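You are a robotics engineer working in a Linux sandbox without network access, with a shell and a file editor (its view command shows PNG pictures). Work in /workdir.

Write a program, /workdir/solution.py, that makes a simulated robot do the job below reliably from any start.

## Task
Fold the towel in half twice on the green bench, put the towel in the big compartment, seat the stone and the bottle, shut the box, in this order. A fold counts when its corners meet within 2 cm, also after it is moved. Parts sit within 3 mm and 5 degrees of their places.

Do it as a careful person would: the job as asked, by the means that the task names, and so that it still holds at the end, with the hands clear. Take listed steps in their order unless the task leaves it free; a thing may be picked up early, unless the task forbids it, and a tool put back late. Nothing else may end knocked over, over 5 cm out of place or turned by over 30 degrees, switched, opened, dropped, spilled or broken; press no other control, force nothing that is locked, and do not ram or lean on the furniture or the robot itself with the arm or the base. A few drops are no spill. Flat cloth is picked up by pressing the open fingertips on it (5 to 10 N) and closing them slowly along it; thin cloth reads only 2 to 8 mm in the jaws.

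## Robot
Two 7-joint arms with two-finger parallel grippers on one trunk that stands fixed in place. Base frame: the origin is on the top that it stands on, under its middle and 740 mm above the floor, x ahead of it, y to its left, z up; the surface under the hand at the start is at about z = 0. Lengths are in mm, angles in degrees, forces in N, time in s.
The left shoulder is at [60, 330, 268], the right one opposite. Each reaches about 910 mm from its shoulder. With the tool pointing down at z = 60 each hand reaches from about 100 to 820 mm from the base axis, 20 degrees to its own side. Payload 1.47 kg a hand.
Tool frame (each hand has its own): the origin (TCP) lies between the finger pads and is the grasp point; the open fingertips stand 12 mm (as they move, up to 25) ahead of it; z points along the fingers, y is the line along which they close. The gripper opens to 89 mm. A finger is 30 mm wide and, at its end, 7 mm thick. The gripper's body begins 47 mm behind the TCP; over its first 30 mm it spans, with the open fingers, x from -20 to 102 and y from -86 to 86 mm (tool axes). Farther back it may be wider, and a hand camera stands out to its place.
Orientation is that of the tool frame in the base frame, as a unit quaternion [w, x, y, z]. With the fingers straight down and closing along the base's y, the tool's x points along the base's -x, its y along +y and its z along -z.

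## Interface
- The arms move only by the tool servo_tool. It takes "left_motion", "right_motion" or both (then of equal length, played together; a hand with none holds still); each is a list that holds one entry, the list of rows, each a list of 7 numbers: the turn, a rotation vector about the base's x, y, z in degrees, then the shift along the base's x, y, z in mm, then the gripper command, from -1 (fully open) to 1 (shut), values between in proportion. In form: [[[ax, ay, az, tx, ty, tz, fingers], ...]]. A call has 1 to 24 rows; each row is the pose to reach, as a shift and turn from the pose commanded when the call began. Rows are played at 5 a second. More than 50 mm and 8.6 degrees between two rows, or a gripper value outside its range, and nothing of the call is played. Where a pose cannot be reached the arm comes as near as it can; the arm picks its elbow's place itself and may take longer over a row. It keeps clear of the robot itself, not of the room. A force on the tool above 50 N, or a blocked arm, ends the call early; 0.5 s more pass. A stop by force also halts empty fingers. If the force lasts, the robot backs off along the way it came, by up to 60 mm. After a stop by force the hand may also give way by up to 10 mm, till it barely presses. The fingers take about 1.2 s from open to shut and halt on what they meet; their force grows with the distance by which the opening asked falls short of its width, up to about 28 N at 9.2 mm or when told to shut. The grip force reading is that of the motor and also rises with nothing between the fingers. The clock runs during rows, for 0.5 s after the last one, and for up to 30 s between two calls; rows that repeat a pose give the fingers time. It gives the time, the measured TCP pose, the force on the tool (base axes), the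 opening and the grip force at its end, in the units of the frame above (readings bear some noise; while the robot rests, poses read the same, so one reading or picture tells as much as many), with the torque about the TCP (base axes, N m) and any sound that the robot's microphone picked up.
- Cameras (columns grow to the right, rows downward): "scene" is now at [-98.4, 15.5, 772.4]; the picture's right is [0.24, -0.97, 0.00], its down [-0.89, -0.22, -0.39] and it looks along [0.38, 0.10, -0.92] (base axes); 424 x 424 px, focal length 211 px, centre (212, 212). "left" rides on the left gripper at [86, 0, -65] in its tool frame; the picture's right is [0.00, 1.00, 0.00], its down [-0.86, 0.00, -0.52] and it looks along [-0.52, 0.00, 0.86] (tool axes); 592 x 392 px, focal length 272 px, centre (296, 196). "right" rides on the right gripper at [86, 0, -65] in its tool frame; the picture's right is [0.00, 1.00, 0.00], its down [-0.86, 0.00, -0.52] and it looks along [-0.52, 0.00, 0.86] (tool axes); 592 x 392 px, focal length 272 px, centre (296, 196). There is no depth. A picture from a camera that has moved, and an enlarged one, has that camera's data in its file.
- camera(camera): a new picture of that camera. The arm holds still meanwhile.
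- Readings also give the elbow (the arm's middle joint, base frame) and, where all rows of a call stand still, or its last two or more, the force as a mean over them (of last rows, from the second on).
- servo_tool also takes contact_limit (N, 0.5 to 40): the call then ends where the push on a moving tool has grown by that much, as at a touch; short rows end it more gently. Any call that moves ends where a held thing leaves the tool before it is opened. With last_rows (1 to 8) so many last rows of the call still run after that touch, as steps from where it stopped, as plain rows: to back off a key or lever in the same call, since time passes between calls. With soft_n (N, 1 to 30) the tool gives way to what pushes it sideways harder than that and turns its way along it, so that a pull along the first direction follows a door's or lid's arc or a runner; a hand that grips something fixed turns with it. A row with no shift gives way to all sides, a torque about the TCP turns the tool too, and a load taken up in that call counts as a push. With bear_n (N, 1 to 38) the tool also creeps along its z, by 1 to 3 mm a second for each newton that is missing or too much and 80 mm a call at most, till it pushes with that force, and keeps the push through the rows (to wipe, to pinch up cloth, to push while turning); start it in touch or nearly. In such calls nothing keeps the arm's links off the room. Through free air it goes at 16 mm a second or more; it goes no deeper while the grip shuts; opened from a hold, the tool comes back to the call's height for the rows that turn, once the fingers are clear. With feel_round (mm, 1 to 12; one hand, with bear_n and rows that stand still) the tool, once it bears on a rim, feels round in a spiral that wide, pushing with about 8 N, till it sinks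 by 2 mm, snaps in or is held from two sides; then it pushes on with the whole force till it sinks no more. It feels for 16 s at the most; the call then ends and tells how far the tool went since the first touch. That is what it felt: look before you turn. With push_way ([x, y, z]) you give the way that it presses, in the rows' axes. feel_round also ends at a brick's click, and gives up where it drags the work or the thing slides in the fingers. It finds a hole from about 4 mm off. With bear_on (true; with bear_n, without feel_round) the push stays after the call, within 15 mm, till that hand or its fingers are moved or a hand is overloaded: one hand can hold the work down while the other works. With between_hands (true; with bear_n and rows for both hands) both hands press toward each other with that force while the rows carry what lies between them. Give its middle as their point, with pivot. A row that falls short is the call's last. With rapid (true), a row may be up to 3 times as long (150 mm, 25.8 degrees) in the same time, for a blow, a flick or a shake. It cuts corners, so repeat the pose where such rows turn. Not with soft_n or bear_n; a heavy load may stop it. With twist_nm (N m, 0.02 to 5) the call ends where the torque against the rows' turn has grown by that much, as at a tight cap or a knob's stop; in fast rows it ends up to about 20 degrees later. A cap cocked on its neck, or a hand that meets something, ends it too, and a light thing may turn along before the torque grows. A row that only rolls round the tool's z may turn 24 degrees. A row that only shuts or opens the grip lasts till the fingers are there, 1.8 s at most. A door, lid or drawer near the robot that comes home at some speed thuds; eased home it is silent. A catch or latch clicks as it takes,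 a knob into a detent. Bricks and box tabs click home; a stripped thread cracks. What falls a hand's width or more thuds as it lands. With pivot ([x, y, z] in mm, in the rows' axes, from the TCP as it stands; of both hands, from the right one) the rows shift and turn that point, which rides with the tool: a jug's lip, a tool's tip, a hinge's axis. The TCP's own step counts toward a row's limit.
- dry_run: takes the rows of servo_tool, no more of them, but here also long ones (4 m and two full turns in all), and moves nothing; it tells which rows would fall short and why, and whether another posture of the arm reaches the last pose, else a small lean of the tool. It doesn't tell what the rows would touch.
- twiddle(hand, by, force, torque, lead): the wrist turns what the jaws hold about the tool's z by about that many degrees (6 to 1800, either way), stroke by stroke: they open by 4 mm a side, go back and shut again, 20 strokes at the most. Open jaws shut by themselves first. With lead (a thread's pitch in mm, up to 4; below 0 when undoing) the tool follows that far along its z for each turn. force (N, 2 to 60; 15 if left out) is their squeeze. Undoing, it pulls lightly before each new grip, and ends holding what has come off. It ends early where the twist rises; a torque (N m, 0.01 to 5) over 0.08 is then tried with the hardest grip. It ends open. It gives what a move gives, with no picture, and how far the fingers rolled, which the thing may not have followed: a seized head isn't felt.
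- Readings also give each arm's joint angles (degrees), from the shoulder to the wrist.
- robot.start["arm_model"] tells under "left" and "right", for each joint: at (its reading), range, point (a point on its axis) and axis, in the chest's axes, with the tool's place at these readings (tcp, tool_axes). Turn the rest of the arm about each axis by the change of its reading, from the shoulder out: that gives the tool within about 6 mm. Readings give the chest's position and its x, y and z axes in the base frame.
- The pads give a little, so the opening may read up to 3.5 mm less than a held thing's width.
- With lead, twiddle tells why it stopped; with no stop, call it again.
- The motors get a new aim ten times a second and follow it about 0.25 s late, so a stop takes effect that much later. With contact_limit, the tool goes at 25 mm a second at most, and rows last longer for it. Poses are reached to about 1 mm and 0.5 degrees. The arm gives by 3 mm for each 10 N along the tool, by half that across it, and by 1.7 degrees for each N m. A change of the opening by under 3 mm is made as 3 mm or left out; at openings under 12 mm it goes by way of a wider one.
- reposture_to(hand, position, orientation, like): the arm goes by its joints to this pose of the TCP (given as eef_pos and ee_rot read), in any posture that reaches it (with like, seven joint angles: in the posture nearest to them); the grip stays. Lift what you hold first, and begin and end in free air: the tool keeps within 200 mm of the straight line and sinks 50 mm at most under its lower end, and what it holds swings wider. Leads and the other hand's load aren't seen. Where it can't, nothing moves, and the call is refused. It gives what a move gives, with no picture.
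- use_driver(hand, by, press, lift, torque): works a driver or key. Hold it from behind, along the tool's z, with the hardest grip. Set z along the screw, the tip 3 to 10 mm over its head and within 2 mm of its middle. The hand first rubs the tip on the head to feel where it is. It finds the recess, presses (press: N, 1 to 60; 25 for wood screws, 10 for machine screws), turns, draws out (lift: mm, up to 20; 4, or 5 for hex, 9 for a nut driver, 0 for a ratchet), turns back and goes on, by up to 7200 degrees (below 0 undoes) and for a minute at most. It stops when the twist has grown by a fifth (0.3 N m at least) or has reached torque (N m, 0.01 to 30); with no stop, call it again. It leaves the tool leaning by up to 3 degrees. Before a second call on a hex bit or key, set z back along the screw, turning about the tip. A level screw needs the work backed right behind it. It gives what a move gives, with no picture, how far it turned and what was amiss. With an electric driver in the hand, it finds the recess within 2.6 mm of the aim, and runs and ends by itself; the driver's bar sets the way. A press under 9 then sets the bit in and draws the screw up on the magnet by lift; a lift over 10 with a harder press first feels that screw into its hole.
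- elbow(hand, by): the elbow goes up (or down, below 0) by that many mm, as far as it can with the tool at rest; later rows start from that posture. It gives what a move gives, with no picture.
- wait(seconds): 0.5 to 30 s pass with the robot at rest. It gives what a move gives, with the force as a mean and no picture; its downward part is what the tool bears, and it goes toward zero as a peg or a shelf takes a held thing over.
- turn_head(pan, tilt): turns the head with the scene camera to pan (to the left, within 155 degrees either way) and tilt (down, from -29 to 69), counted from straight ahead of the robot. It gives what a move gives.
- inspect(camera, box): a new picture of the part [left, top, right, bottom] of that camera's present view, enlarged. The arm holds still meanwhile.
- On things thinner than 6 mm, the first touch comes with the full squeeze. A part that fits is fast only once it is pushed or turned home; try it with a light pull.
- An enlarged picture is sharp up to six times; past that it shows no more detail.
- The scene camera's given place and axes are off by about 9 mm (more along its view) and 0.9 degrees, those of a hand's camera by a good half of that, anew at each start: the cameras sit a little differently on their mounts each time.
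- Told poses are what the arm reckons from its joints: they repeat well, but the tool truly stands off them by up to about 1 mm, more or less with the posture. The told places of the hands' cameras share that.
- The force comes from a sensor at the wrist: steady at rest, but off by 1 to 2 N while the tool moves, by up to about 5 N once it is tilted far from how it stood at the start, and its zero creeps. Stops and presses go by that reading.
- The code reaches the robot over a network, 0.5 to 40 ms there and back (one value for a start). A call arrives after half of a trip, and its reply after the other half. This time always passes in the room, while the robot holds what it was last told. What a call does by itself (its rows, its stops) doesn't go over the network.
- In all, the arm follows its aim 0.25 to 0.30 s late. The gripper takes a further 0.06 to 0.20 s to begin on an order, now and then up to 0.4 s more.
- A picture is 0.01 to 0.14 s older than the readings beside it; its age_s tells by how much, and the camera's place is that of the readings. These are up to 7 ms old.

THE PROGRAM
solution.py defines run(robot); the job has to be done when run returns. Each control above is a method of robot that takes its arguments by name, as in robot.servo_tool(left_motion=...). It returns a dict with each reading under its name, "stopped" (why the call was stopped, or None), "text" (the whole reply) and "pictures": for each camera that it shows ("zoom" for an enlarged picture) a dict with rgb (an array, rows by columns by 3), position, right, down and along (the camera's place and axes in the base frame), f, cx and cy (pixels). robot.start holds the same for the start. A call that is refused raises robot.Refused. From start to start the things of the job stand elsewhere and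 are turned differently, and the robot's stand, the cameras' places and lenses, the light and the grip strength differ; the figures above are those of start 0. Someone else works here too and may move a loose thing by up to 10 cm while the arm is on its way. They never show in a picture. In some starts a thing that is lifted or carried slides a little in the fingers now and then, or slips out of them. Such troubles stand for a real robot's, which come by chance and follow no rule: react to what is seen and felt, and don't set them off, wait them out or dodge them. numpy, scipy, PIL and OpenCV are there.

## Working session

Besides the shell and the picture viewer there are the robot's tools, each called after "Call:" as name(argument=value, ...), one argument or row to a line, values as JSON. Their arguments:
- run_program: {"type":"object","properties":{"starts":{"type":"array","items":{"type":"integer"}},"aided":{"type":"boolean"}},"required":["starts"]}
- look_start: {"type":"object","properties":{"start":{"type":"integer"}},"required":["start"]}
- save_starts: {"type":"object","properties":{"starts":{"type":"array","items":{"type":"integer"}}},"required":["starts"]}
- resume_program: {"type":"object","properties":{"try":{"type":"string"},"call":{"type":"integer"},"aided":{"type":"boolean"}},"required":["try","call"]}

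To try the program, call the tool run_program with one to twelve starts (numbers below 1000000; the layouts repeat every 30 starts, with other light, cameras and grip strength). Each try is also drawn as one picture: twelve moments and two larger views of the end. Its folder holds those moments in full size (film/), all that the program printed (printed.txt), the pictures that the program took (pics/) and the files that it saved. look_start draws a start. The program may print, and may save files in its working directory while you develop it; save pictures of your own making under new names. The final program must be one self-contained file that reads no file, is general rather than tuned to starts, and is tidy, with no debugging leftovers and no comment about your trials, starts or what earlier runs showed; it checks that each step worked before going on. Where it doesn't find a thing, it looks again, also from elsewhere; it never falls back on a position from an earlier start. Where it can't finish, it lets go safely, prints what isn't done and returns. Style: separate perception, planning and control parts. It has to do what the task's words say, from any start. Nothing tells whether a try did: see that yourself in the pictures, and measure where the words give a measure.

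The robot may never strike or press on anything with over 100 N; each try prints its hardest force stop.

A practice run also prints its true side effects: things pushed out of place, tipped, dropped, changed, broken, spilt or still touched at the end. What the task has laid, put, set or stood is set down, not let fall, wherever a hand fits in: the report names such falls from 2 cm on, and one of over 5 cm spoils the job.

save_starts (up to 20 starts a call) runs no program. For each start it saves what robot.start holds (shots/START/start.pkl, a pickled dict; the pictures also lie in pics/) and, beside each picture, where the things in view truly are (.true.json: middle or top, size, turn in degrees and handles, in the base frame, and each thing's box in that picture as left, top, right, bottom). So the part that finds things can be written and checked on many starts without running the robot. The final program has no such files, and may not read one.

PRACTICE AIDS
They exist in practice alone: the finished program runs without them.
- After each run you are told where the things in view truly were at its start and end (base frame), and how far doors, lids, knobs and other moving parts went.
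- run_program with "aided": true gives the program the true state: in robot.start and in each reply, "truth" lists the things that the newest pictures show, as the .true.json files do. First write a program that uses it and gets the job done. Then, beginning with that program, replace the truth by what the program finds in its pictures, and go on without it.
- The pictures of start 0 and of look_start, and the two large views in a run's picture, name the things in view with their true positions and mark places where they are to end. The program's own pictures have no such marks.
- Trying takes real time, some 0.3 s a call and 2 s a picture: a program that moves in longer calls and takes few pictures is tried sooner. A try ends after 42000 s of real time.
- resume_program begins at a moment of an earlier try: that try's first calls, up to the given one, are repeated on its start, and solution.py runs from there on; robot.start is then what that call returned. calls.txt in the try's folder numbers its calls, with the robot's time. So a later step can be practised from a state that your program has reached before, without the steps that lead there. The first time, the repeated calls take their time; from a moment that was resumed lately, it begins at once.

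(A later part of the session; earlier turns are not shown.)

```bash
cd /workdir; cat src/g_strokes.py
```

```text
# ======================================================================================
# Planning: handling the towel
#
# Every step with the towel is a stroke. A pinch takes it up by a hem near a corner. In the
# air the other hand takes that corner by its faces, and the first one runs down the hem to
# the next corner. Held so, the towel is halved at a station on the bench. For the second
# fold, the flip, one end is slid out over the bench's edge, scooped up there by its faces and
# laid on the other end. The stow scoops up all four layers in the same way and takes them to
# the box. A spread draws the towel out when no corner lies free or a fold is spoilt; a shift
# slides it under pressed fingertips. The frame of a bite faces the way the jaws close, into
# the cloth. The frame of a folded towel lies at its tips and faces from the hem that is to be
# scooped into the cloth; a berth is such a frame at the bench's edge. A jaw's state is its
# frame, then its height and its tilt.
# ======================================================================================

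BITE_DEPTH, CORNER_ROOM = 15.0, 70.0
OVERHANG, SCOOP_DEPTH = 31.0, 26.0
# (back, down) of the rear fingertip: in under the drooping hem, then out and up along the arc of the hem's end.
SCOOP_WAYS = {"flip": ((40, 20), (26, 44), (0, 47), (0, 36), (8.5, 24), (9, 15), (5, 7), (0, 0)),
              "stow": ((40, 20), (26, 34), (7, 36), (8.5, 24), (8, 15), (0, 0))}
PINCH_ROOM, PINCH_INSET, FLAP_LENGTH, CORNER_DEPTH = 50.0, 3.0, 30.0, 20.0
HALF_SIDE, HOLDER_GRIP = TOWEL_SIDE / 2, (16.0, 19.5)
SIGHTING = 4  # the point on the way of a halving from which the hands look at the corners on the bench
TILTS = (0.0, 20.0, -20.0, 40.0, -40.0)
HOLDER_LEAN, RUNNER_LEAN, BANK, FLAP_SLANT = 50.0, 10.0, 40.0, 23.0


@dataclass(frozen=True)
class Jaw:
    """A hand at the towel with its camera to the left (side 1) or right (-1), and its wrist leaning to the other side.

    Its height is that of the lower corner of its fingertips.
    """
    hand: str
    side: int
    lean: float = 0.0

    @property
    def reversed(self):
        """The same hand, for frames that face the other way."""
        return replace(self, side=-self.side)

    def pose(self, state, opening=3.0):
        upright = tool_axes(state[..., 2] - 90 * self.side, 0.0, self.side * state[..., 4])
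        axes, raised = upright @ turn(1, self.lean), 15 * np.sin(np.radians(self.lean))
        return Pose(at_height(state[..., :2], state[..., 3]) - raised * upright[..., 2] - tip_length(opening) * axes[..., 2], axes)


@dataclass(frozen=True)
class Rub:
    """How the fingertips go from a `first` to a `last` opening while they press on the cloth.

    The jaw goes ahead by the part `drift` of that change, and its rear finger stands lower by `heel`.
    """
    first: float
    last: float
    drift: float
    heel: float
    force: float

    @property
    def openings(self):
        return np.r_[[self.first] * 3, np.linspace(self.first, self.last, 11), self.last]

    def state(self, frames, opening, height=4.0):
        tilt = np.degrees(np.arctan2(self.heel, max(opening + 7, 15)))
        return np.array([(*frame, height, tilt) for frame in placed(frames, self.drift * abs(opening - self.first))])


RUBS = {"spread": Rub(42.0, 0.0, 0.2, 1.2, 8.0), "pinch": Rub(42.0, 0.0, 0.2, 0.3, 8.0), "shift": Rub(58.0, 58.0, 0.0, 0.0, 7.5)}
PAT = Rub(0.0, 0.0, 0.0, -3.2, 3.0)


@dataclass(frozen=True)
class Stroke:
    """`kind` is "pinch", "halve", "flip", "stow", "spread" or "shift".

    The jaws hold at `offsets` to the left of the station, or for a pinch to the left of the hem.
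    """
    kind: str
    offsets: tuple
    width: float
    length: float = TOWEL_SIDE

    @property
    def side(self):
        return 1 if sum(self.offsets) >= 0 else -1

    @property
    def scooped(self):
        return self.kind in ("flip", "stow")

    @property
    def opening(self):
        return FULL_OPENING if self.scooped else RUBS[self.kind].first

    @property
    def way(self):
        """(along, height) of the jaws at the station."""
        if self.kind == "spread":
            return (self.length, 400.0), (self.length - 215.0, 115.0), (0.0, 7.0)
        if self.kind == "halve":
            return (-60.0, 380.0), (-60.0, 298.0), (75.0, 245.0), (225.0, 115.0), (160.0, 120.0), (100.0, 98.0), (45.0, 45.0), (15.0, 8.0)
        if self.kind == "flip":
            angles = np.linspace(0, np.pi, 17)[1:]
            return tuple(zip(SCOOP_DEPTH + (self.length - 2 * SCOOP_DEPTH - 2) * (1 - np.cos(angles)) / 2, 12 + 96 * np.sin(angles) ** 1.3))
        return (165.0, 196.0), (162.0, 128.0), (115.0, 104.0), (70.0, 68.0), (38.0, 34.0), (28.0, 16.0)

    @property
    def lifts(self):
        """(along, aside, height) by which a bite is lifted for the towel to hang."""
        if self.kind == "pinch":
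            return (20.0, 30.0 * self.side, 130.0), (50.0, 70.0 * self.side, 250.0), (60.0, 80.0 * self.side, 400.0)
        return (20.0, 0.0, 160.0), (45.0, 0.0, 300.0)

    @property
    def release(self):
        """How wide the jaws open to let go, how far they go back meanwhile, and how far in all before they rise."""
        return {"flip": (30.0, 12.0, -24.0), "stow": (22.0, 3.0, 24.0), "halve": (14.0, 0.0, 22.0), "spread": (58.0, 29.0, 29.0)}[self.kind]

    @property
    def sheet(self):
        """The part of the bench that the cloth sweeps in the station's frame, or that a folded towel covers in its own."""
        if self.scooped:
            return Rect(np.array([self.length, self.side * self.width]) / 2, 0.0, (self.length, self.width))
        first, last = (-25.0, self.length - 10) if self.kind == "spread" else (-25.0, 185.0)
        return Rect(np.array([(first + last) / 2, 0.0]), 0.0, (last - first, self.width))

    @property
    def stances(self):
        leans = (0.0, 24.0) if self.scooped or self.kind == "shift" else (0.0,)
        return [(Jaw(hand, side, lean),) for lean in leans for hand in HANDS for side in (1, -1)]

    @property
    def tilts(self):
        """A scooping jaw's tilts at the bench's edge and at the end of its flip or its lift, the best first."""
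        return [(first, last) for first in (46.0, 35.0) for last in ((-40.0, -20.0, 0.0) if self.kind == "flip" else (0.0, 30.0))]

    def scoop_keys(self, first, last):
        """(along, height, tilt) from a berth, from where the jaw has shut to the end of the flip or the lift."""
        keys = [(SCOOP_DEPTH, 8.0), *(self.way if self.kind == "flip" else ((35.0, 60.0), (75.0, 130.0), (120.0, 215.0)))]
        return [(*key, np.interp(part, (0.1, 0.8), (first, last))) for key, part in zip(keys, np.linspace(0, 1, len(keys)))]

    def frames(self, stations, along):
        return [placed(stations, along, offset) for offset in self.offsets]

    def state(self, station, along, height, tilt=0.0):
        return np.array([(*frame, height, tilt) for frame in self.frames(station, along)])

    def middle(self, station):
        """Where the middle of the towel comes to lie."""
        return placed(station, *self.sheet.centre + (self.length / 4 * (self.kind == "flip"), 0.0))[:2]

    def handle(self, frames):
        """Where a folded towel that lies at these frames is pressed to slide it."""
        return placed(frames, OVERHANG + 56.0, self.sheet.centre[1])

    def tips(self, station):
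        """Frames at which the towel's free corners come to lie, facing into the cloth."""
        if self.kind == "halve":
            return [placed(station, 0.0, end * HALF_SIDE, -45 * end) for end in (1, -1)]
        return [placed(station, self.length, 0.0, 135 * self.side) if self.kind == "flip" else placed(station, 0.0, 0.0, 45 * self.side)]

    def next_holds(self, frames):
        """The holds that the towel may offer once this stroke has laid it at these stations."""
        if self.kind == "halve":
            return [Hold(FLIPS[end], [placed(frames, 0.0, end * HALF_SIDE, -90 * end)]) for end in FLIPS]
        if self.kind == "flip":
            return stowing_holds(*self.tips(frames))
        return pinching_holds(placed(frames, self.length - 30, 0.0, 180.0))


@dataclass
class Hold:
    """The frames of the bites for a stroke, or that of the folded towel for a scoop, and a cost for how little it promises."""
    stroke: Stroke
    bites: list
    cost: float = 0.0

    def moved(self, origin, goals):
        return replace(self, bites=[moved(bite, origin, goals) for bite in self.bites])


HALVE, SPREAD = Stroke("halve", (126.0, -126.0), TOWEL_SIDE), Stroke("spread", (0.0,), HALF_SIDE, 325.0)
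SHIFT = Stroke("shift", (0.0,), TOWEL_SIDE)
FLIPS = {side: Stroke("flip", (side * 52.0,), HALF_SIDE) for side in (1, -1)}
STOWS = {side: Stroke("stow", (side * 44.0,), HALF_SIDE, HALF_SIDE) for side in (1, -1)}


@dataclass
class Meeting:
    """The hands in the air: the `holder` takes a corner and holds it at `top`, the `runner` runs down the hem.

    The runner offers the corner with the pinched hem on top, so that it stands out from the fingertips as a flap,
    and banked, so that the rest of the hem falls clear of it. The flap is on the far side if `flap` is 1, else
    on the robot's; `roll` is the turn of the wrist that brings the hem on top, `swing` that of both hands about the vertical.
    """
    top: np.ndarray
    runner: str
    flap: int
    roll: float
    swing: float

    @classmethod
    def after(cls, pinch, jaw, top, swing):
        return cls(np.array(top), jaw.hand, -pinch.side * SIDES[jaw.hand], -180.0 * (pinch.side == jaw.side), swing)

    @property
    def holder(self):
        return other(self.runner)

    def pose(self, hand, out, down, lean, roll=0.0, swing=0.0):
        """A hand with its fingertips out to its own side and down from the top, and its wrist leaning to that side."""
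        bearing = 90 * SIDES[hand] + swing
        axes = tool_axes(bearing, lean) @ turn(2, SIDES[hand] * roll)
        return Pose(self.top + at_height(out * direction(bearing), -down) - tip_length(3.0) * axes[:, 2], axes)

    def offering(self, out, lean=85.0):
        return self.pose(self.runner, out, 20.0, lean, self.roll + self.flap * BANK, self.swing)

    def taking(self, away):
        """The holder with its pads on the corner of the flap, or `away` from it."""
        axes = self.offering(0.0).axes @ turn(2, self.roll) @ turn(0, 180 + SIDES[self.runner] * self.flap * FLAP_SLANT)
        return Pose(self.top - 20 * UP - (FLAP_LENGTH - CORNER_DEPTH + away + tip_length(3.0)) * axes[:, 2], axes)

    def holding(self, swing=0.0):
        """The holder with the hem towards the runner. The cloth curls to the flap's side, which `swing` makes up for."""
        return self.pose(self.holder, 0.0, 0.0, 20.0, swing=-self.flap * SIDES[self.runner] * swing)

    def running(self, out, down):
        return self.pose(self.runner, out, down, np.interp(down, (25.0, 90.0), (90.0, 80.0)))

    def margin(self, room):
        poses = {self.runner: (self.offering(0.0, 25.0), self.offering(0.0), self.offering(90.0), self.running(130.0, 30.0), self.running(70.0, 260.0)),
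                 self.holder: (self.taking(90.0), self.taking(0.0), self.holding())}
        postures = {hand: np.array([upright_posture(hand, pose) for pose in poses[hand]]) for hand in HANDS}
        return np.min([(room_gap(hand, joints, room.walls), 3 * joint_slack(joints), reach_slack(joints)) for hand in HANDS for joints in postures[hand]])

    def hangs(self):
        """The stances, states and postures in which the hands can hold the hem level once they have both of its corners."""
        for hands, facing in ((HANDS, 0.0), (HANDS[::-1], 180.0)):
            stance = tuple(Jaw(hand, side, HOLDER_LEAN if hand == self.holder else RUNNER_LEAN) for hand, side in zip(hands, (-1, 1)))
            state = HALVE.state(np.r_[self.top[:2], facing], 0.0, 400.0)
            starts = {self.holder: self.holding(), self.runner: self.running(30.0, 270.0)}
            joints = {jaw.hand: follow(jaw.hand, upright_posture(jaw.hand, starts[jaw.hand]), straight(starts[jaw.hand], jaw.pose(own)))[-1]
                      for jaw, own in zip(stance, state)}
            if min(map(joint_slack, joints.values())) > 8:
                yield stance, state, joints


def pinching_holds(tip, spread=90.0):
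    """The holds on the two hems of a corner. The frame `tip` faces between them; `spread` is the angle that they make."""
    return [Hold(Stroke("pinch", (way * PINCH_INSET,), 0.0), [placed(placed(tip, 0.0, 0.0, -way * spread / 2), PINCH_ROOM, way * PINCH_INSET)])
            for way in (1, -1)]


def stowing_holds(tips):
    """The holds on both hems of the twice folded towel; `tips` faces from its four tips along its diagonal."""
    return [Hold(STOWS[side], [placed(tips, 0.0, 0.0, -45 * side)]) for side in STOWS]


def scooping_state(shut, opening, back=0.0, down=0.0):
    """The state of an open jaw whose rear fingertip is that far back and down from where it is in the state `shut`."""
    ahead, up = opening / 2 * direction(shut[0, 4])
    return np.c_[placed(shut, ahead - back), shut[:, 3:] + (up - down, 0.0)]


def plucking_holds(towel, cost=0.0):
    """Holds on the top layer alone, by which the towel falls open however it is folded."""
    points = [point for point in towel.prism.lattice(36) if towel.depth_inside(point) > 25] or [towel.prism.centre]
    return [Hold(SPREAD, [np.r_[point, facing]], cost) for point in points for facing in range(0, 360, 45)]


def unfolding_holds(towel, spreads_made):
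    """The holds that take a rumpled towel up by a corner, or else lay a corner free; the more that has failed, the less it promises."""
    def bite(index):
        return placed(np.r_[towel.at(index), towel.inward(index)], BITE_DEPTH)

    def hem(index):
        """How likely the outline is an edge of the cloth's own there."""
        return towel.thinness(bite(index)) * (0.3 + 0.7 * towel.free.take(index, mode="wrap"))

    spreading = 130 + 5 * min(spreads_made, 6)
    holds = [Hold(SPREAD, [bite(index)], spreading - 12 * hem(index)) for index in range(0, len(towel.outline), 30)]
    holds += plucking_holds(towel, spreading + 30)
    for corner in towel.corners:
        for hold in pinching_holds(corner.frame, corner.spread):
            way, run = hold.stroke.side, towel.smooth_run(corner.index, hold.stroke.side)
            flat = towel.thinness(placed(corner.frame, 26.0)) * hem(corner.index + 35 * way) * np.sqrt(hem(corner.index + 60 * way))
            holds.append(replace(hold, cost=190 * (1 - corner.merit ** 0.75 * flat ** 0.27 * min(run / 70, 1.0))))
            index = corner.index + way * int(np.clip(run - 20, 30, CORNER_ROOM))
            holds.append(Hold(SPREAD, [bite(index)], spreading - 20 * corner.merit - 10 * hem(index)))
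    return holds


def folded_holds(towel, stroke, station):
    """The next holds on a towel that a stroke has folded at a station."""
    middle = np.r_[towel.prism.centre, station[2] + wrap(towel.prism.yaw - station[2], 90.0)]
< truncated lines 301-546 >
...         return placed(middles, -64.0, -68.0 * stroke.side), np.full(4, 99.0), np.zeros(4)
        frames = np.array(list(itertools.product(range(0, 680, 22), range(-506, 507, 22), range(0, 360, 15))), float)
        middles = placed(frames, stroke.sheet.centre[0])[:, :2]
        frames = frames[np.max([norm(middles - SHOULDER[hand][:2]) for hand in HANDS], axis=0) < 760]
        inland = np.minimum(self.clearance, -self.room.bench.distance(self.grid.points) - 28)
        margins = self.grid.read(inland, self._sheets(stroke, frames), -99.0).min(1)
        free = np.flatnonzero(margins > 0)
        free = free[np.linspace(0, len(free) - 1, min(len(free), 2500)).astype(int)]
        onward = np.array([self._costs(hold) for hold in stroke.next_holds(frames[free])])
        onward = np.minimum(onward - onward.min(initial=999.0), 2 * self.SHIFTING)
        return frames[free], margins[free], onward.min(0)

    def _workable(self, stroke, stance):
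        """The stations at which a stance can make a stroke, their costs and the hands' difference in winding."""
        if stroke not in self.frames:
            self.frames[stroke] = self._free_frames(stroke)
        if (stroke, stance) not in self.stations:
            (frames, margins, onward), first = self.frames[stroke], None
            for key in ((stroke.way[-1][0] - stroke.release[1], 45.0), *stroke.way[::-1]):
                _, margin, winding = self._poise_at(stroke, stance, frames, key)
                first = winding if first is None else first
                keep = (margin > 0) & (winding == first).all(0)
                frames, margins, onward, first = frames[keep], np.minimum(margins, margin)[keep], onward[keep], first[:, keep]
            if stroke.kind == "stow" and len(frames):
                ways = np.moveaxis([self._poise_at(stroke, stance, frames, key)[0] for key in stroke.way], 2, 0)
                margins = np.minimum(margins, [way_margin(stance, postures_at(stance, way[0]), way, self.room) - 3 for way in ways])
                onward = self.feeling(*stance, frames, stroke.side).clip(max=20.0)
            self.stations[stroke, stance] = frames, tightness(margins) + onward, first[0] - first[-1]
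        return self.stations[stroke, stance]

    def _poise_at(self, stroke, stance, frames, key):
        along, height = key
        tilts, opening = (TILTS, 3.0) if height > 50 else ({"spread": TILTS[:3], "halve": (20.0, 5.0), "stow": (0.0, 15.0, -15.0)}[stroke.kind], 30.0)
        if stroke is HALVE and key == HALVE.way[SIGHTING]:
            tilts = TILTS[::2]
        return poise(stance, stroke.frames(frames, along), height, tilts, self.room, opening)

    def _passing(self, stance, keys):
        """What it costs a hand to pass one (frames, height, tilt, opening) after another."""
        _, margins, turns = zip(*(poise(stance, [frames], height, [tilt], self.room, opening) for frames, height, tilt, opening in keys))
        return tightness(np.min(margins, axis=0) * (np.ptp(turns, axis=0)[0] == 0)) + stance[0].lean / 8

    def _taking(self, hold, stance):
        """For holds with arrays of frames: the jaws' first states, and what it costs a stance to make the stroke."""
        stroke = hold.stroke
        bitten, margin, winding = poise(stance, hold.bites, 0.0, TILTS[:1], self.room, stroke.opening + 6)
        states = [bitten]
        for *place, height in stroke.lifts:
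            lifted, good = bitten.copy(), margin > 0
            lifted[:, good], high, high_winding = poise(stance, [placed(hold.bites[0][good], *place)], height, TILTS, self.room)
            margin[good] = np.where((high_winding == winding[:, good]).all(0), np.minimum(margin[good], high), 0.0)
            states.append(lifted)
        return states, tightness(margin) + (0.0 if stroke.kind == "pinch" else self._workable(stroke, stance)[1].min(initial=np.inf))

    def _crowding(self, points, loose, share=1.0):
        """The cost of the loose things that lie in the way of each set of points."""
        return sum(self.in_the_way[name] * (prism.distance(points).min(-1, initial=999) < share * LEEWAY[name]) for name, prism in loose.items())

    def _docking(self, hold, loose):
        """For a scoop's hold with an array of frames: the cost of each way by each berth, and whether one slide gets there."""
        berths, _, costs = self._berths(hold.stroke)
        offsets, inwards = hold.bites[0][:, None] - berths, direction(berths[:, 2])
        run, aside, turned = (offsets[..., :2] * inwards).sum(-1), np.abs((offsets[..., :2] * left_of(inwards)).sum(-1)), np.abs(wrap(offsets[..., 2]))
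        pushing = self.pushing[np.searchsorted(self.RUNS[:-1], run), np.arange(len(berths))]
        lined_up = (turned < 16) & (aside < 16) & (run < self.RUNS[-1]) & np.isfinite(pushing)
        ways = np.where(lined_up, pushing + run / 60, self.pushing[5] + 3 * self.SHIFTING + np.hypot(run - 200, aside) / 20) + turned / 12
        lanes = np.concatenate([self._sheets(hold.stroke, placed(berths, ahead)) for ahead in (0.0, 90.0)], -2)
        return ways + costs.min(0) + 2 * self._crowding(lanes, loose, 0.3), lined_up

    def _costs(self, hold, loose=None):
        """For holds with arrays of frames: the cost of the stroke in the best stance."""
        if hold.stroke.scooped:
            return self._docking(hold, loose or {})[0].min(1, initial=np.inf)
        return np.min([self._taking(hold, stance)[1] for stance in hold.stroke.stances], axis=0)

    def onward(self, stroke, stance, carry, joints, loose, dread=1.0):
        """The best course for jaws that start from these postures and first pass the states `carry`, or None.

        `dread` weighs the cost of having loose things in the way.
        """
        frames, costs, twists = self._workable(stroke, stance)
        winding, sheets = windings(stance, carry[0], [joints[jaw.hand] for jaw in stance]), self._sheets(stroke, frames)
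        costs = np.where(twists == winding[0] - winding[-1], costs + norm(frames[:, :2] - carry[0][0, :2]) / 150, np.inf)
        costs += dread * self._crowding(sheets, loose)
        for _ in range(12):
            if not np.isfinite(costs).any():
                break
            best = costs.argmin()
            keys = [self._poise_at(stroke, stance, frames[best:best + 1], key) for key in stroke.way]
            unwind = 360.0 * (keys[0][2][0, 0] - winding[0])
            lay = [states[:, 0] + [0, 0, unwind, 0, 0] for states, _, _ in keys]
            middle = glide([carry[-1], lay[0]], 10.0)
            middle = middle[len(middle) // 2]
            middle[:, 3] = lay[0][:, 3]
            leaving = np.c_[placed(lay[-1], -stroke.release[1]), lay[-1][:, 3:] + [60.0, 0]]
            for pull in (0.0, 0.3, 0.6):
                via = middle + np.r_[pull * ((420.0, 0.0) - middle[:, :2].mean(0)), 0, 0, 0]
                if way_margin(stance, joints, [*carry, via, *lay, leaving], self.room) > 0:
                    return Course(stroke, stance, frames[best] + [0, 0, unwind], [*carry, via, lay[0]], lay[1:], costs[best])
            costs[(norm(frames[:, :2] - frames[best, :2]) < 40) & (np.abs(wrap(frames[:, 2] - frames[best, 2])) < 20)] = np.inf
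        return None

    def halving(self, meeting, loose):
        """The best course on from a meeting of the hands, or None."""
        courses = [self.onward(HALVE, stance, [state], joints, loose) for stance, state, joints in meeting.hangs()]
        return min(filter(None, courses), key=lambda course: course.cost, default=None)

    def spreading(self, hand, top, loose):
        """A course that lays down a towel which hangs from a hand near `top`, or None."""
        stance = (Jaw(hand, SIDES[hand]),)
        for facing, tilt in itertools.product((180.0, 135.0, 225.0), (20.0, 0.0, 40.0, -20.0)):
            state = np.array([[*top[:2], facing, 420.0, tilt]])
            joints = postures_at(stance, state)
            if arm_margin(hand, joints[hand], self.room, 3.0) > 0 and (course := self.onward(SPREAD, stance, [state], joints, loose, dread=20.0)):
                return course
        return None

    def _course(self, hold, stance, carry, loose):
        joints = postures_at(stance, carry[0])
        if hold.stroke.kind == "pinch":
            meeting = self._meeting(hold.stroke, *stance)
            sequel = way_margin(stance, joints, carry, self.room) > 0 and self.halving(meeting, loose)
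            return sequel and Course(hold.stroke, stance, sequel.station, carry, [], sequel.cost, meeting, sequel)
        return self.onward(hold.stroke, stance, carry, joints, loose)

    def _scoop(self, stroke, berth, stance, tilts):
        """The course of a scooped stroke from a berth on, or None."""
        states = [stroke.state(berth, *key) for key in stroke.scoop_keys(*tilts)]
        joints = postures_at(stance, states[0])
        if way_margin(stance, joints, states, self.room) <= 0:
            return None
        return Course(stroke, stance, berth, states[:13], states[13:], 0.0) if stroke.kind == "flip" else self.onward(stroke, stance, states, joints, {})

    def _slides(self, start, steps, costs):
        """Courses that slide the towel, pressed at the frame `start`, by the best of some steps for each stance."""
        for stance, turned in itertools.product(SHIFT.stances, self.HANDLE_TURNS) if len(steps) else ():
            totals = costs + self._passing(stance, [(start + part * steps + [0, 0, turned], 0.0, 0.0, SHIFT.opening) for part in (0, 0.5, 1)])
            states = [np.r_[start + part * steps[totals.argmin()] + [0, 0, turned], 0.0, 0.0][None] for part in (0, 1)]
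            if np.isfinite(totals.min()) and way_margin(stance, postures_at(stance, states[0]), states, self.room, SHIFT.opening) > 0:
                yield Course(SHIFT, stance, states[1][0, :3], states[:1], states[1:], totals.min())

    def _pushes(self, hold, loose):
        """Courses that slide the towel straight to a berth and scoop it up there."""
        stroke, (frame,) = hold.stroke, hold.bites
        berths, pairs, scooping = self._berths(stroke)
        (costs,), (lined_up,) = self._docking(replace(hold, bites=[frame[None]]), loose)
        for index in np.flatnonzero(lined_up & np.isfinite(costs)):
            for pair in np.argsort(scooping[:, index])[:np.isfinite(scooping[:, index]).sum()]:
                if sequel := self._scoop(stroke, berths[index], *pairs[pair]):
                    step = stroke.handle(berths[index]) - stroke.handle(frame)
                    slides = self._slides(stroke.handle(frame), np.r_[step[:2], wrap(step[2])][None], costs[[index]])
                    yield from (replace(slide, sequel=sequel) for slide in slides)
                    break
                scooping[pair, norm(berths - berths[index]) < 45] = np.inf

    def _shifts(self, hold, towel, loose):
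        """Courses that slide the towel to where a hold can be taken with room to spare."""
        if towel.overlaps(self.box):
            return []
        if hold.stroke.scooped:
            self._berths(hold.stroke)[2][:, self._docking(replace(hold, bites=[hold.bites[0][None]]), loose)[1][0]] += self.SHIFTING / 2
        start = np.r_[towel.prism.centre, hold.bites[0][2]]
        steps = np.array(list(itertools.product(range(-360, 361, 24), range(-360, 361, 24), range(-180, 181, 18))), float)
        steps[:, 2] += wrap(self.room.bench.yaw - start[2], 18.0)
        allowed, rim = -8.0 if hold.stroke.scooped else 30.0, at_height(towel.outline[::20], 0.0)

        def rims(part):
            return np.stack([moved(point, start, start + part * steps) for point in rim], 1)

        def squeeze(part):
            return -self.grid.read(self.clearance, rims(part), -99.0).min(1)

        steps = steps[(squeeze(1.0) < allowed - 7 * hold.stroke.scooped) & (norm(steps) > 20)]
        first, *midway, last = (squeeze(part) for part in np.linspace(0, 1, 10))
        midway = np.max(midway, axis=0)
        costs = norm(steps[:, :2]) / 40 + np.abs(steps[:, 2]) / 16 + 0.2 * (midway.clip(0) + (last + 10).clip(0))
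        costs += 2 * self._crowding(np.concatenate([rims(part) for part in (0.3, 0.6, 1.0)], 1), loose, 0.3)
        keep = midway < np.maximum(1.5 * allowed, first + 5)
        steps, costs = steps[keep], costs[keep]
        for slip in np.array([(0, 0, 0), (18, 18, 12), (-18, -18, 12), (18, -18, -12), (-18, 18, -12)]) / (1 + hold.stroke.scooped):
            costs = costs + self._costs(hold.moved(start, start + steps + slip), loose).clip(max=90.0 if any(slip) else np.inf) / (8 if any(slip) else 1.2)
            keep = np.argsort(costs)[:min(np.isfinite(costs).sum(), 400)]
            steps, costs = steps[keep], costs[keep]
        return self._slides(start, steps, costs * 0.75 + hold.cost)

    def courses(self, holds, towel, loose, shifts_made):
        """Courses for these holds or towards them, the most promising first. `loose` has the things that can be put aside."""
        options = [(course.cost, None, None, course) for hold in holds if hold.stroke.scooped for course in self._pushes(hold, loose)]
        for stroke in {hold.stroke for hold in holds if not hold.stroke.scooped}:
            group = [hold for hold in holds if hold.stroke == stroke]
            for stance in stroke.stances:
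                carry, costs = self._taking(Hold(stroke, list(np.swapaxes([hold.bites for hold in group], 0, 1))), stance)
                options += [(group[index].cost + costs[index], group[index], stance, [states[:, index] for states in carry])
                            for index in np.flatnonzero(np.isfinite(costs))]
        shifting = self.SHIFTING * (1 + shifts_made)
        options += [(hold.cost + shifting + 15, hold, None, None) for hold in sorted(holds, key=lambda hold: hold.cost)[:4]]
        while options:
            options.sort(key=lambda option: -option[0])
            cost, hold, stance, carry = options.pop()
            if hold is None:
                yield carry
            elif stance is None:
                options += [(course.cost + shifting, None, None, course) for course in self._shifts(hold, towel, loose)]
            elif course := self._course(hold, stance, carry, loose):
                yield replace(course, cost=cost)


def plan_approach(course, room):
    """The posture just over the bite, or None if the arm cannot get there."""
    (jaw,), opening = course.stance, course.stroke.opening
    joints, idle = upright_posture(jaw.hand, jaw.pose(course.carry[0][0] + [0, 0, 0, 85.0, 0])), resting_posture(other(jaw.hand))
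    refused = any(arm == jaw.hand and np.abs(joints - posture).max() < 2 for arm, posture in room.refused)
    if refused or min(arm_margin(jaw.hand, joints, room, opening), pair_margin({jaw.hand: joints})) <= 0:
        return None
    route = find_route(jaw.hand, resting_posture(jaw.hand), joints, lambda trial: posture_gap(jaw.hand, trial, room, idle, opening), room)
    return joints if route else None
```

```bash
cd /workdir; cat src/k_job.py; cat dev/hooks.py; cat dev/cloth.py dev/e75.py dev/nop.py dev/r1.py dev/b.sh
```

```text
# ======================================================================================
# The job
# ======================================================================================

def pack_towel(place, packer):
    folder = Folder(place, packer)
    for _ in range(120):
        persist(lambda: folder.make(folder.find_holds()), 8)
        if folder.stowed:
            place.towel = None
            persist(folder.check_inside, 3)
        if folder.stowed:
            return
    raise Trouble("its folds did not come out neat")


def run(robot):
    place = Workplace(robot)
    packer = Packer(place)
    steps = {"find the things": lambda: persist(place.survey, 3),
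             "fold the towel and put it in the box": lambda: pack_towel(place, packer),
             "seat the stone": lambda: persist(lambda: packer.seat("stone"), 12),
             "seat the bottle": lambda: persist(lambda: packer.seat("bottle"), 12),
             "shut the box": lambda: persist(lambda: packer.seat("lid"), 12)}
    for index, step in enumerate(steps.values()):
        try:
            step()
        except Trouble as trouble:
            print(f"Not done: {'; '.join(list(steps)[index:])} ({trouble}).")
            break
    with contextlib.suppress(Trouble):
        place.rest(*HANDS)
def KK(): return np.array(_S['truth']['towel']['own_corners'], float)
def tw(tag, frame=None):
    t = _S['truth'].get('towel')
    if t:
        K = KK(); D = np.sort(norm(K[:, None] - K)[np.triu_indices(4, 1)]).round().astype(int).tolist()
        L = K if frame is None else np.c_[Rect(frame[:2], frame[2], (0, 0)).inward(K), K[:, 2]]
        note('TOWEL', tag, 'top', int(t['top_z']), str(L.round().astype(int).tolist()).replace(' ', ''), D[1], D[5])
        return D
def keep(place, stroke=None, station=None, **more):
    pickle.dump(dict(bench=vars(place.bench), wall=place.wall, things={n: vars(t.pose) for n, t in place.things.items()}, mounts=place.eyes.mounts, edges=place.edges, opening=place.arms.opening, stroke=stroke and (vars(stroke), station), **more), open(f"s{_S['calls']:03d}.pkl", 'wb'))
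def restore(robot, path):
    d = pickle.load(open('/workdir/runs/' + path, 'rb')); _S['calls'] = int(path[-7:-4])
    place = _S['place'] = Workplace(Spy(robot))
    place.bench, place.wall = Rect(**d['bench']), d['wall']
    place.things = {n: Thing(n, Pose(**p)) for n, p in d['things'].items()}
    place.eyes.mounts = d['mounts']; place.arms.opening.update(d.get('opening', {}))
    for t in robot.start.get('truth') or []: _S['truth'][t['name']] = t
    n = place.wall[1]; back, *ends, front = sorted(place.bench.sides(10.), key=lambda f: f[:, :2].mean(0) @ n)
    place.edges = d.get('edges', np.r_[front, max(ends, key=lambda f: f[0, :2] @ -left_of(n))])
    return place, d
def folder_of(robot, path):
    place, d = restore(robot, path); f = Folder(place, Packer(place))
    if d.get('stroke'): f.stroke, f.station = Stroke(**d['stroke'][0]), d['stroke'][1]; f.stroke = next((s for s in (HALVE, SPREAD) if s == f.stroke), f.stroke)
    f.middle = None if f.station is None else f.stroke.middle(f.station)
    return f
def stash(f, course, grips): keep(f.place, stance=[vars(j) for j in course.stance], grips=grips, meeting=vars(_S['meeting']), station_=course.station); note('HALVE', course.stance, course.station, course.cost)
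FILM = []; NCOL = 7; PEEK = True
def film(im, tag):
    h, w = im.shape[:2]; im = cv2.resize((255 * (np.asarray(im)[:, (w - h) // 2:][:, :h] / 255) ** .8).astype(np.uint8), (256, 256), interpolation=cv2.INTER_AREA)
    cv2.putText(im, tag, (4, 14), 0, 0.5, (255, 255, 0)); FILM.append(im); ims = FILM + [0 * im] * (-len(FILM) % NCOL)
    cv2.imwrite('strip.png', np.vstack([np.hstack(ims[i:i + NCOL]) for i in range(0, len(ims), NCOL)])[..., ::-1]); cv2.imwrite(f'f{len(FILM):02d}_{tag.split()[0]}.png', im[..., ::-1])
def snap(hand, box, tag): film(list(_S['place'].arms.robot.inspect(camera=hand, box=box)['pictures'].values())[0]['rgb'], tag)
def scene_at(p, r, tag): film(_S['place'].eyes.enlarge('scene', p + drum(r, -r / 2, r / 2)).rgb, tag)
def peek(tag, m):
    _S['meeting'] = m
    if not PEEK: return
    arms = _S['place'].arms; h = m.holder if tag in ('taken', 'hang') else m.runner
    if tag == 'offer': snap(m.holder, [186, 110, 406, 330], tag)
    elif tag == 'ran': scene_at(arms.pose(h).point, 80, tag)
    else: snap(h, [176, 130, 416, 370], tag)
    if 'towel' in _S['truth']: t = arms.pose(h); K = KK(); i = norm(K - t.point).argmin(); note('PEEK', tag, i, t.inward(K[i]) - [0, 0, 24.5])
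def peek2(tag, f):
    if not PEEK: return
    if tag in ('hang',): f.place.overlook(); scene_at(at_height(f.state[:, :2].mean(0), f.state[0, 3] * .6), 220, 'two')
    else:
        for h in f.hands: snap(h, [100, 0, 492, 392], f'{tag} {h}')
def pick(robot, cases):
    n = robot.start['time']
    return min(cases, key=lambda c: abs(float([l for l in open('/workdir/runs/' + c[:-8] + 'calls.txt') if l.startswith(str(int(c[-7:-4])) + ' ')][0].split()[1]) - n))
def turn_no(n):
    import os
    return int(os.getcwd().split('runs/')[-1][:3]) % n
_view0 = Eyes._view
def _view1(s, *a): v = _view0(s, *a); v.call = _S['calls']; return v
Eyes._view = _view1
HIST = []; LIMIT = 2400
_w0 = Workplace.__init__
def _w1(s, robot): _w0(s, robot if isinstance(robot, Spy) else Spy(robot)); _S['place'] = s
Workplace.__init__ = _w1
def _init(s, *a): Exception.__init__(s, *a); note('TROUBLE', *a); HIST.append('!' + str(a[0]).replace('the ', '').replace('towel', 'T')[:26])
Trouble.__init__ = _init
_find0, _make0, _seat0 = Folder.find_holds, Folder.make, Packer.seat
def _find1(f):
    holds = _find0(f); stroke, station = f.stroke, f.station
    keep(f.place, stroke, station, views=[v.call for v in f.place.towel.views])
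    D = tw('seen ' + (stroke.kind if stroke else ''), None if station is None else (placed(station, stroke.length) if stroke.kind == 'flip' else station))
    if D and HIST and HIST[-1] == 'halve': HIST.append(D[1] if stroke is HALVE else D[5])
    if time.time() - _S['t0'] > LIMIT: raise TimeoutError
    return holds
_laid0, _slide0, _in0 = Folder._laid, Folder._slide, Folder.check_inside
def _laid1(f, stroke, station): _laid0(f, stroke, station); HIST.append(stroke.kind)
def _slide1(f, c): _slide0(f, c); c.sequel or HIST.append('shift')
def _in1(f): _in0(f); HIST.append(('in' if f.stowed else 'OUT') + str((tw('inside') or [0])[-1]))
Folder._laid, Folder._slide, Folder.check_inside, _make1 = _laid1, _slide1, _in1, _make0
def hedge(c, old):
    t = _S['truth'].get('green bench'); j = c.stance[0]
    note('SCOOP', c.stroke.kind, c.stroke.side, j, c.carry[0], c.lay[-1], c.brink - old, t and Rect(np.array(t['top'][:2]), t['yaw'], (1190, 690)).distance(c.brink))
    HIST.append(f"{j.hand[0]}{'L' * (j.lean > 0)}{c.carry[0][0, 4]:.0f}/{c.lay[-1][0, 4]:.0f}")
def _seat1(p, name): _seat0(p, name); HIST.append(name)
Folder.find_holds, Folder.make, Packer.seat = _find1, _make1, _seat1
_run0 = run
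def run(robot):
    try: _run0(robot)
    except TimeoutError: pass
    except Exception: note(traceback.format_exc()); print(traceback.format_exc()[-300:])
    print(*[str(k) + (f'*{n}' if (n := len(list(g))) > 1 else '') for k, g in itertools.groupby(HIST)][:45], (tw('end') or [0])[-1], round((time.time() - _S['t0']) / 60), 'min', sep='|')
def hfelt(stack):
    D = tw('felt', stack); HIST.append(f"{D[5] if D else ''}~{_S['feel']:.2f}")
def hslide(f, force):
    h = f.hands[0]; note('SLIDE', force, f.arms.pose(h).point, f.arms.force(h), f.arms.width(h))
LIMIT = 3600
def _seat2(p, name): raise TimeoutError
Packer.seat = _seat2
def hslide(self, force):
    h = self.hands[0]; self.eyes.look(h); K = KK(); f = self.state[0]; p = self.arms.pose(h)
    print(round(force,1), p.point, f[2], self.arms.force(h), Rect(f[:2], f[2], (0, 0)).inward(K).round().tolist())
_sl = Folder._slide
def _sl2(f, c): hslide(f, 0); _sl(f, c)
Folder._slide = _sl2
def run(robot):
    f = folder_of(robot, '197_start1/s674.pkl')
    for _ in range(3):
        f.make(f.find_holds())
        if f.stroke.kind == 'stow': break
    print(*HIST)
_st = Stroke.stances.fget
Stroke.stances = property(lambda s: [x for x in _st(s) if s.kind != 'shift' or x[0].lean])
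python3 dev/build.py dev/tail.py dev/hooks.py "$@"
```

```bash
cd /workdir; sed -n 298,548p src/g_strokes.py
```

```text
def folded_holds(towel, stroke, station):
    """The next holds on a towel that a stroke has folded at a station."""
    middle = np.r_[towel.prism.centre, station[2] + wrap(towel.prism.yaw - station[2], 90.0)]
    size = np.ptp(np.percentile(towel.seen_from(middle), (8, 92), axis=0), axis=0)
    excess = size - (HALF_SIDE, stroke.width)
    note("folded?", excess, towel.area / size.prod())
    if (excess > 22).any() or (excess < -22).any() or not 0.9 < towel.area / size.prod() < 1.06:
        raise Trouble("the outline of the towel is not that of the fold")
    if stroke.kind == "flip":
        return stowing_holds(towel.square_corner(placed(towel.aligned(middle), size[0] / 2, -stroke.side * size[1] / 2, 135 * stroke.side)))
    tips = {end: towel.square_corner(placed(middle, -size[0] / 2, end * size[1] / 2, -45 * end))[:2] for end in FLIPS}
    return [Hold(FLIPS[end], [np.r_[tips[end], heading(tips[-end] - tips[end])]]) for end in FLIPS]


def arm_margin(hand, joints, room, opening):
    """How far a working arm is from its limits and from the room."""
    tool = arm_chain(hand, joints)[2]
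    prisms = [prism for prism in (*room.prisms.values(), *FEET[:2], *FEET[4:]) if (tool.point[..., 2] < prism.height + 100).any()]
    points = gripper_points(opening)
    from_shoulder = (norm(arm_spheres(hand, joints) - SHOULDER[other(hand)]) - SPHERE_RADII).min(-1)
    return np.min([3 * (joint_slack(joints) - 3), reach_slack(joints) - 3, room_gap(hand, joints, room.walls) - 13,
                   3 * things_gap(tool, points, prisms), things_gap(tool, points, FEET[2:4]) - 21,
                   *np.nan_to_num([from_shoulder - 148, 2 * (80 - np.abs(joints[..., 4])), 3 * (joints[..., 5] - 4)])], axis=0)


def pair_margin(joints):
    """How far the working arms are from each other, or the one from the resting other."""
    gap = arms_gap({**{hand: resting_posture(hand) for hand in HANDS}, **joints})
    return 5 * (gap - 4) if len(joints) == 2 else 2 * (gap - 33)


def poise(stance, frames, height, tilts, room, opening=3.0):
    """Tilts each jaw at its frames so as to give its arm most room. Returns the states, the margins and the windings.

    A winding counts the full turns by which a wrist differs from its jaw's facing; it cannot change on the way.
    """
    frames = np.array(frames)
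    states = np.concatenate([frames, np.broadcast_to([height, 0.0], frames.shape[:2] + (2,))], -1)
    joints, margins = np.full(frames.shape[:2] + (7,), np.nan), np.full(frames.shape[:2], -99.0)
    for (index, jaw), tilt in itertools.product(enumerate(stance), tilts):
        tight = np.flatnonzero((margins[index] < 25) & (margins[:index] > 0).all(0))
        trial = upright_posture(jaw.hand, jaw.pose(np.c_[states[index, tight, :4], np.full(len(tight), tilt)], opening))
        tight, trial = tight[np.isfinite(trial[:, 0])], trial[np.isfinite(trial[:, 0])]
        margin = arm_margin(jaw.hand, trial, room, opening)
        better = margin > margins[index, tight] + 4
        states[index, tight[better], 4] = tilt
        joints[index, tight[better]], margins[index, tight[better]] = trial[better], margin[better]
    margin = np.minimum(margins.min(0), pair_margin({jaw.hand: postures for jaw, postures in zip(stance, joints)}))
    return states, margin, windings(stance, states, joints)


def windings(stance, states, joints):
    turns = [(posture[..., 0] - posture[..., 6] - state[..., 2] + 90 * jaw.side + 180) / 360
             for jaw, state, posture in zip(stance, states, joints)]
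    return np.nan_to_num(np.round(turns)).astype(int)


def tightness(margin):
    """The cost of working with so little room."""
    return np.where(margin > 0, 100 / (np.clip(margin, 0, 40) + 4), np.inf)


def glide(states, step):
    """Closely spaced states of the jaws through the given ones; two jaws turn about their middle."""
    rows = []
    for start, goal in zip(states, states[1:]):
        turned = (goal - start)[:, 2].mean()
        middles = start[:, :2].mean(0), goal[:, :2].mean(0)
        spokes = start[:, :2] - middles[0], (goal[:, :2] - middles[1]) @ turn(2, turned)[:2, :2]
        length = norm((goal - start)[:, [0, 1, 3]].mean(0)) + abs(np.radians(turned)) * norm(spokes).max() + norm(spokes[1] - spokes[0]).max()
        for part in np.linspace(0, 1, int(max(length / step, norm((goal - start)[:, [2, 4]]).max() / 7)) + 2)[1:]:
            state = start + (goal - start) * part
            state[:, :2] = state[:, :2].mean(0) + (spokes[0] + (spokes[1] - spokes[0]) * part) @ turn(2, -turned * part)[:2, :2]
            rows.append(state)
    return np.array(rows)


def way_margin(stance, joints, states, room, opening=3.0):
    """The least margin of the arms as they follow the jaws through these states."""
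    if np.isnan(list(joints.values())).any():
        return -99.0
    rows = glide(states, 45.0)
    postures = {jaw.hand: follow(jaw.hand, joints[jaw.hand], jaw.pose(rows[:, index], opening)) for index, jaw in enumerate(stance)}
    return min([pair_margin(postures).min()] + [arm_margin(hand, postures[hand], room, opening).min() for hand in postures])


def postures_at(stance, state):
    return {jaw.hand: upright_posture(jaw.hand, jaw.pose(own)) for jaw, own in zip(stance, state)}


@dataclass
class Course:
    """A planned stroke: the jaws' states from the bite till they hang at the station, and from there till they let go.

    A pinch ends at a `meeting` of the hands and a shift may end at a berth; the course `sequel` goes on from there.
    """
    stroke: Stroke
    stance: tuple
    station: np.ndarray
    carry: list
    lay: list
    cost: float
    meeting: Meeting = None
    sequel: "Course" = None

    def sweeps(self, towel, points):
        """How far points lie from the part of the bench that the towel and the jaws pass over."""
        def jaw_at(state, opening):
            return self.stance[0].pose(state[0], opening).outward(gripper_points(opening))[:36, :2]

        sheet, ring = [placed(self.station, *corner)[:2] for corner in self.stroke.sheet.corners()], direction(np.arange(0, 360, 45))
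        spots = [jaw_at(self.carry[0], 56.0)]
        if self.stroke.kind == "flip":
            spots += [sheet, jaw_at(self.lay[-1], FULL_OPENING), self.stroke.tips(self.station)[0][:2] + 50 * ring]
        elif self.stroke.kind == "stow":
            spots.append(self.carry[2][0, :2] + 90 * ring)
        elif self.stroke is SHIFT:
            frames = np.r_[self.carry[0], glide(self.carry + self.lay, 40.0)[:, 0]][:, :3]
            spots += [moved(at_height(point, 0.0), frames[0], frames)[:, :2] for point in towel.outline[::20]]
        elif self.stroke is SPREAD:
            spots += [towel.outline, self.carry[-2][0, :2] + 45 * ring, sheet]
        else:
            spots = [*spots, towel.outline, self.meeting.top[:2] + 40 * ring] if self.meeting else [sheet]
        hull = cv2.approxPolyDP(cv2.convexHull(np.concatenate(spots).astype(np.float32)), 2.0, True)[:, 0]
        gaps = reduce(np.maximum, ((points - start) @ left_of(unit(start - end)) for start, end in zip(hull, np.roll(hull, -1, 0))))
        return np.minimum(gaps, self.sequel.sweeps(towel, points)) if self.sequel else gaps

    def leeway(self, towel, name, points):
        """How much farther than need be each set of a thing's points lies from the way of the towel and the jaws."""
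        return self.sweeps(towel, points).min(-1) - LEEWAY[name] / (1 if self.stroke.kind in ("spread", "pinch") else 4)

    @property
    def ends_at_berth(self):
        return self.stroke is SHIFT and self.sequel is not None

    @property
    def brink(self):
        """The frame on the bench's edge at which a scoop is made."""
        return placed(self.carry[0][0], OVERHANG - SCOOP_DEPTH)

    def fitted_to(self, brink):
        """This shift and the scoop after it, for a bench whose edge turns out to lie at the frame `brink`."""
        def fitted(states):
            return [np.r_[moved(state[0], scoop.brink, brink), state[0, 3:]][None] for state in states]

        scoop = self.sequel
        sequel = replace(scoop, carry=fitted(scoop.carry[:3]) + scoop.carry[3:])
        if scoop.stroke.kind == "flip":
            sequel = replace(scoop, station=moved(scoop.station, scoop.brink, brink), carry=fitted(scoop.carry), lay=fitted(scoop.lay))
        return replace(self, station=moved(self.station, scoop.brink, brink), lay=fitted(self.lay), sequel=sequel)


def spanned(state, span):
    """The state of two jaws with them that far apart."""
    middle = state[:, :2].mean(0)
    return np.c_[middle + unit(state[:, :2] - middle) * span / 2, state[:, 2:]]


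def halving_states(course, station, grips):
    """The jaws' states on the way of a halving, for fingertips that hold at (depth, inset) from their corners."""
    states = []
    for key, planned, slope in zip(HALVE.way, [course.carry[-1], *course.lay], (90, 90, 100, 135, 95, 55, 25, 0)):
        keys = [key + (depth - 12.0) * direction(-slope) for depth, _ in grips]
        states.append(np.array([(*placed(station, along, side * (HALF_SIDE - inset)), height, own[4])
                                for (along, height), (_, inset), side, own in zip(keys, grips, (1, -1), planned)]))
    return states


def compartment_of(box):
    return replace(COMPARTMENT, centre=box.pose.outward(at_height(COMPARTMENT.centre, 0.0))[:2], yaw=box.yaw)


class StrokePlanner:
    """Finds for a hold the hands and the station from which the later strokes can be made too."""

    SHIFTING, RUNS, HANDLE_TURNS = 16.0, np.arange(0.0, 441.0, 40.0), (90.0, 0.0, 45.0, -45.0)

    def __init__(self, room, box, edges):
        room = room.without("towel", *SEATS)
        self.box, self.compartment, self.room = box.prism, compartment_of(box), room.with_open_box()
        self.grid = Grid(room.bench.centre, np.ptp(room.bench.corners(), axis=0) / 2 + 60, 8.0)
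        self.clearance = room.clearance(self.grid.points)
        self.edges = edges[self._lane(edges, np.arange(30, 211, 30)).min(0) > 0]
        self.frames, self.stations, self.meetings, self.berths = {}, {}, {}, {}
        self.in_the_way = {"stone": 5.0, "bottle": 5.0, "lid": 10.0}

    def shun(self, name):
        """Makes courses that have a thing in their way cost more. Returns whether that may still change the choice."""
        self.in_the_way[name] = min(5 * self.in_the_way[name], 300.0)
        return self.in_the_way[name] < 300.0

    def _lane(self, edges, depths):
        """The room beside a folded towel that lies these depths in from the edges."""
        return np.array([np.min([self.grid.read(self.clearance, placed(edges, depth, aside), -99.0) for aside in (-78, -26, 26, 78)], axis=0)
                         for depth in depths])

    @cached_property
    def pushing(self):
        """For each of the runs and each edge: the cost of sliding a folded towel that far straight out to it."""
        handles = np.concatenate([placed(self.edges, 56.0 + run) for run in self.RUNS])
        costs = [self._passing(stance, [(handles + [0, 0, turned], 0.0, 0.0, SHIFT.opening)]).reshape(len(self.RUNS), -1)
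                 for stance, turned in itertools.product(SHIFT.stances, self.HANDLE_TURNS[:2])]
        return np.maximum.accumulate(costs, 1).min(0) + tightness(2 * np.minimum.accumulate(self._lane(self.edges, 40.0 + self.RUNS)))

    def _berths(self, stroke):
        """The berths for a scooped stroke, the (stance, tilts) pairs that may make it, and for each pair its cost at each berth."""
        if stroke not in self.berths:
            berths, pairs = placed(self.edges, -OVERHANG, -stroke.sheet.centre[1]), list(itertools.product(stroke.stances, stroke.tilts))
            costs = np.array([self._scooping(stroke, berths, *pair) for pair in pairs])
            costs += tightness(5 * self._lane(self.edges, np.arange(40.0, stroke.length, 30.0)).min(0))
            if stroke.kind == "flip":
                costs += np.min([self._costs(hold) for hold in stroke.next_holds(berths)], axis=0).clip(max=200.0) / 4
            self.berths[stroke] = berths, pairs, costs - costs.min(initial=999.0)
        return self.berths[stroke]

    def _scooping(self, stroke, berths, stance, tilts):
        """What it costs a stance to scoop the towel up at these berths and to lay it down."""
        keys = [(12.0, 60.0, tilts[0], FULL_OPENING), (56.0, 0.0, tilts[0], FULL_OPENING), (SCOOP_DEPTH, 95.0, tilts[0], 3.0)]
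        keys += [(*key, 3.0) for key in stroke.scoop_keys(*tilts)[::4 if stroke.kind == "flip" else 3]]
        if stroke.kind == "flip":
            keys.append((stroke.length, 60.0, tilts[1], 30.0))
            laying = self.feeling(stance[0].reversed, placed(berths, stroke.length, 0.0, 180.0), -stroke.side)
        else:
            laying = self._workable(stroke, stance)[1].min(initial=np.inf)
        return self._passing(stance, [(*stroke.frames(berths, along), *rest) for along, *rest in keys]) + laying + stroke.tilts.index(tilts)

    def feeling(self, jaw, frames, side):
        """What it costs a jaw to feel the tips of a twice folded towel that lies to that side of these frames."""
        keys = [(placed(frames, along, aside * side), height, -12.0, 3.0) for along, aside, height in ((12, 4, 12), (12, -25, 85))]
        return self._passing((replace(jaw, lean=0.0),), keys) / 2

    def _meeting(self, pinch, jaw):
        """Where the hands meet after a pinch: with room for the arms, and over a clear part of the bench."""
        if (pinch, jaw) not in self.meetings:
            meetings = [Meeting.after(pinch, jaw, (x, y, 480.0), swing)
                        for x, y, swing in itertools.product((350, 385, 420), range(-120, 121, 60), (0.0, 14.0, -14.0))]
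            self.meetings[pinch, jaw] = min(meetings, key=lambda meeting: tightness(meeting.margin(self.room) / 1.5)
                                            - min(self.room.clearance(meeting.top[:2]), 120) / 60)
        return self.meetings[pinch, jaw]

    @staticmethod
    def _sheets(stroke, frames):
        return np.stack([placed(frames, *point)[..., :2] for point in stroke.sheet.lattice(50)], -2)

    def _free_frames(self, stroke):
        """The stations at which the cloth has room, how much, and the cost of the strokes that would follow."""
        if stroke.kind == "stow":
            middles = np.array([(*self.compartment.centre, self.compartment.yaw + turned) for turned in range(0, 360, 90)])
            return placed(middles, -64.0, -68.0 * stroke.side), np.full(4, 99.0), np.zeros(4)
        frames = np.array(list(itertools.product(range(0, 680, 22), range(-506, 507, 22), range(0, 360, 15))), float)
        middles = placed(frames, stroke.sheet.centre[0])[:, :2]
```

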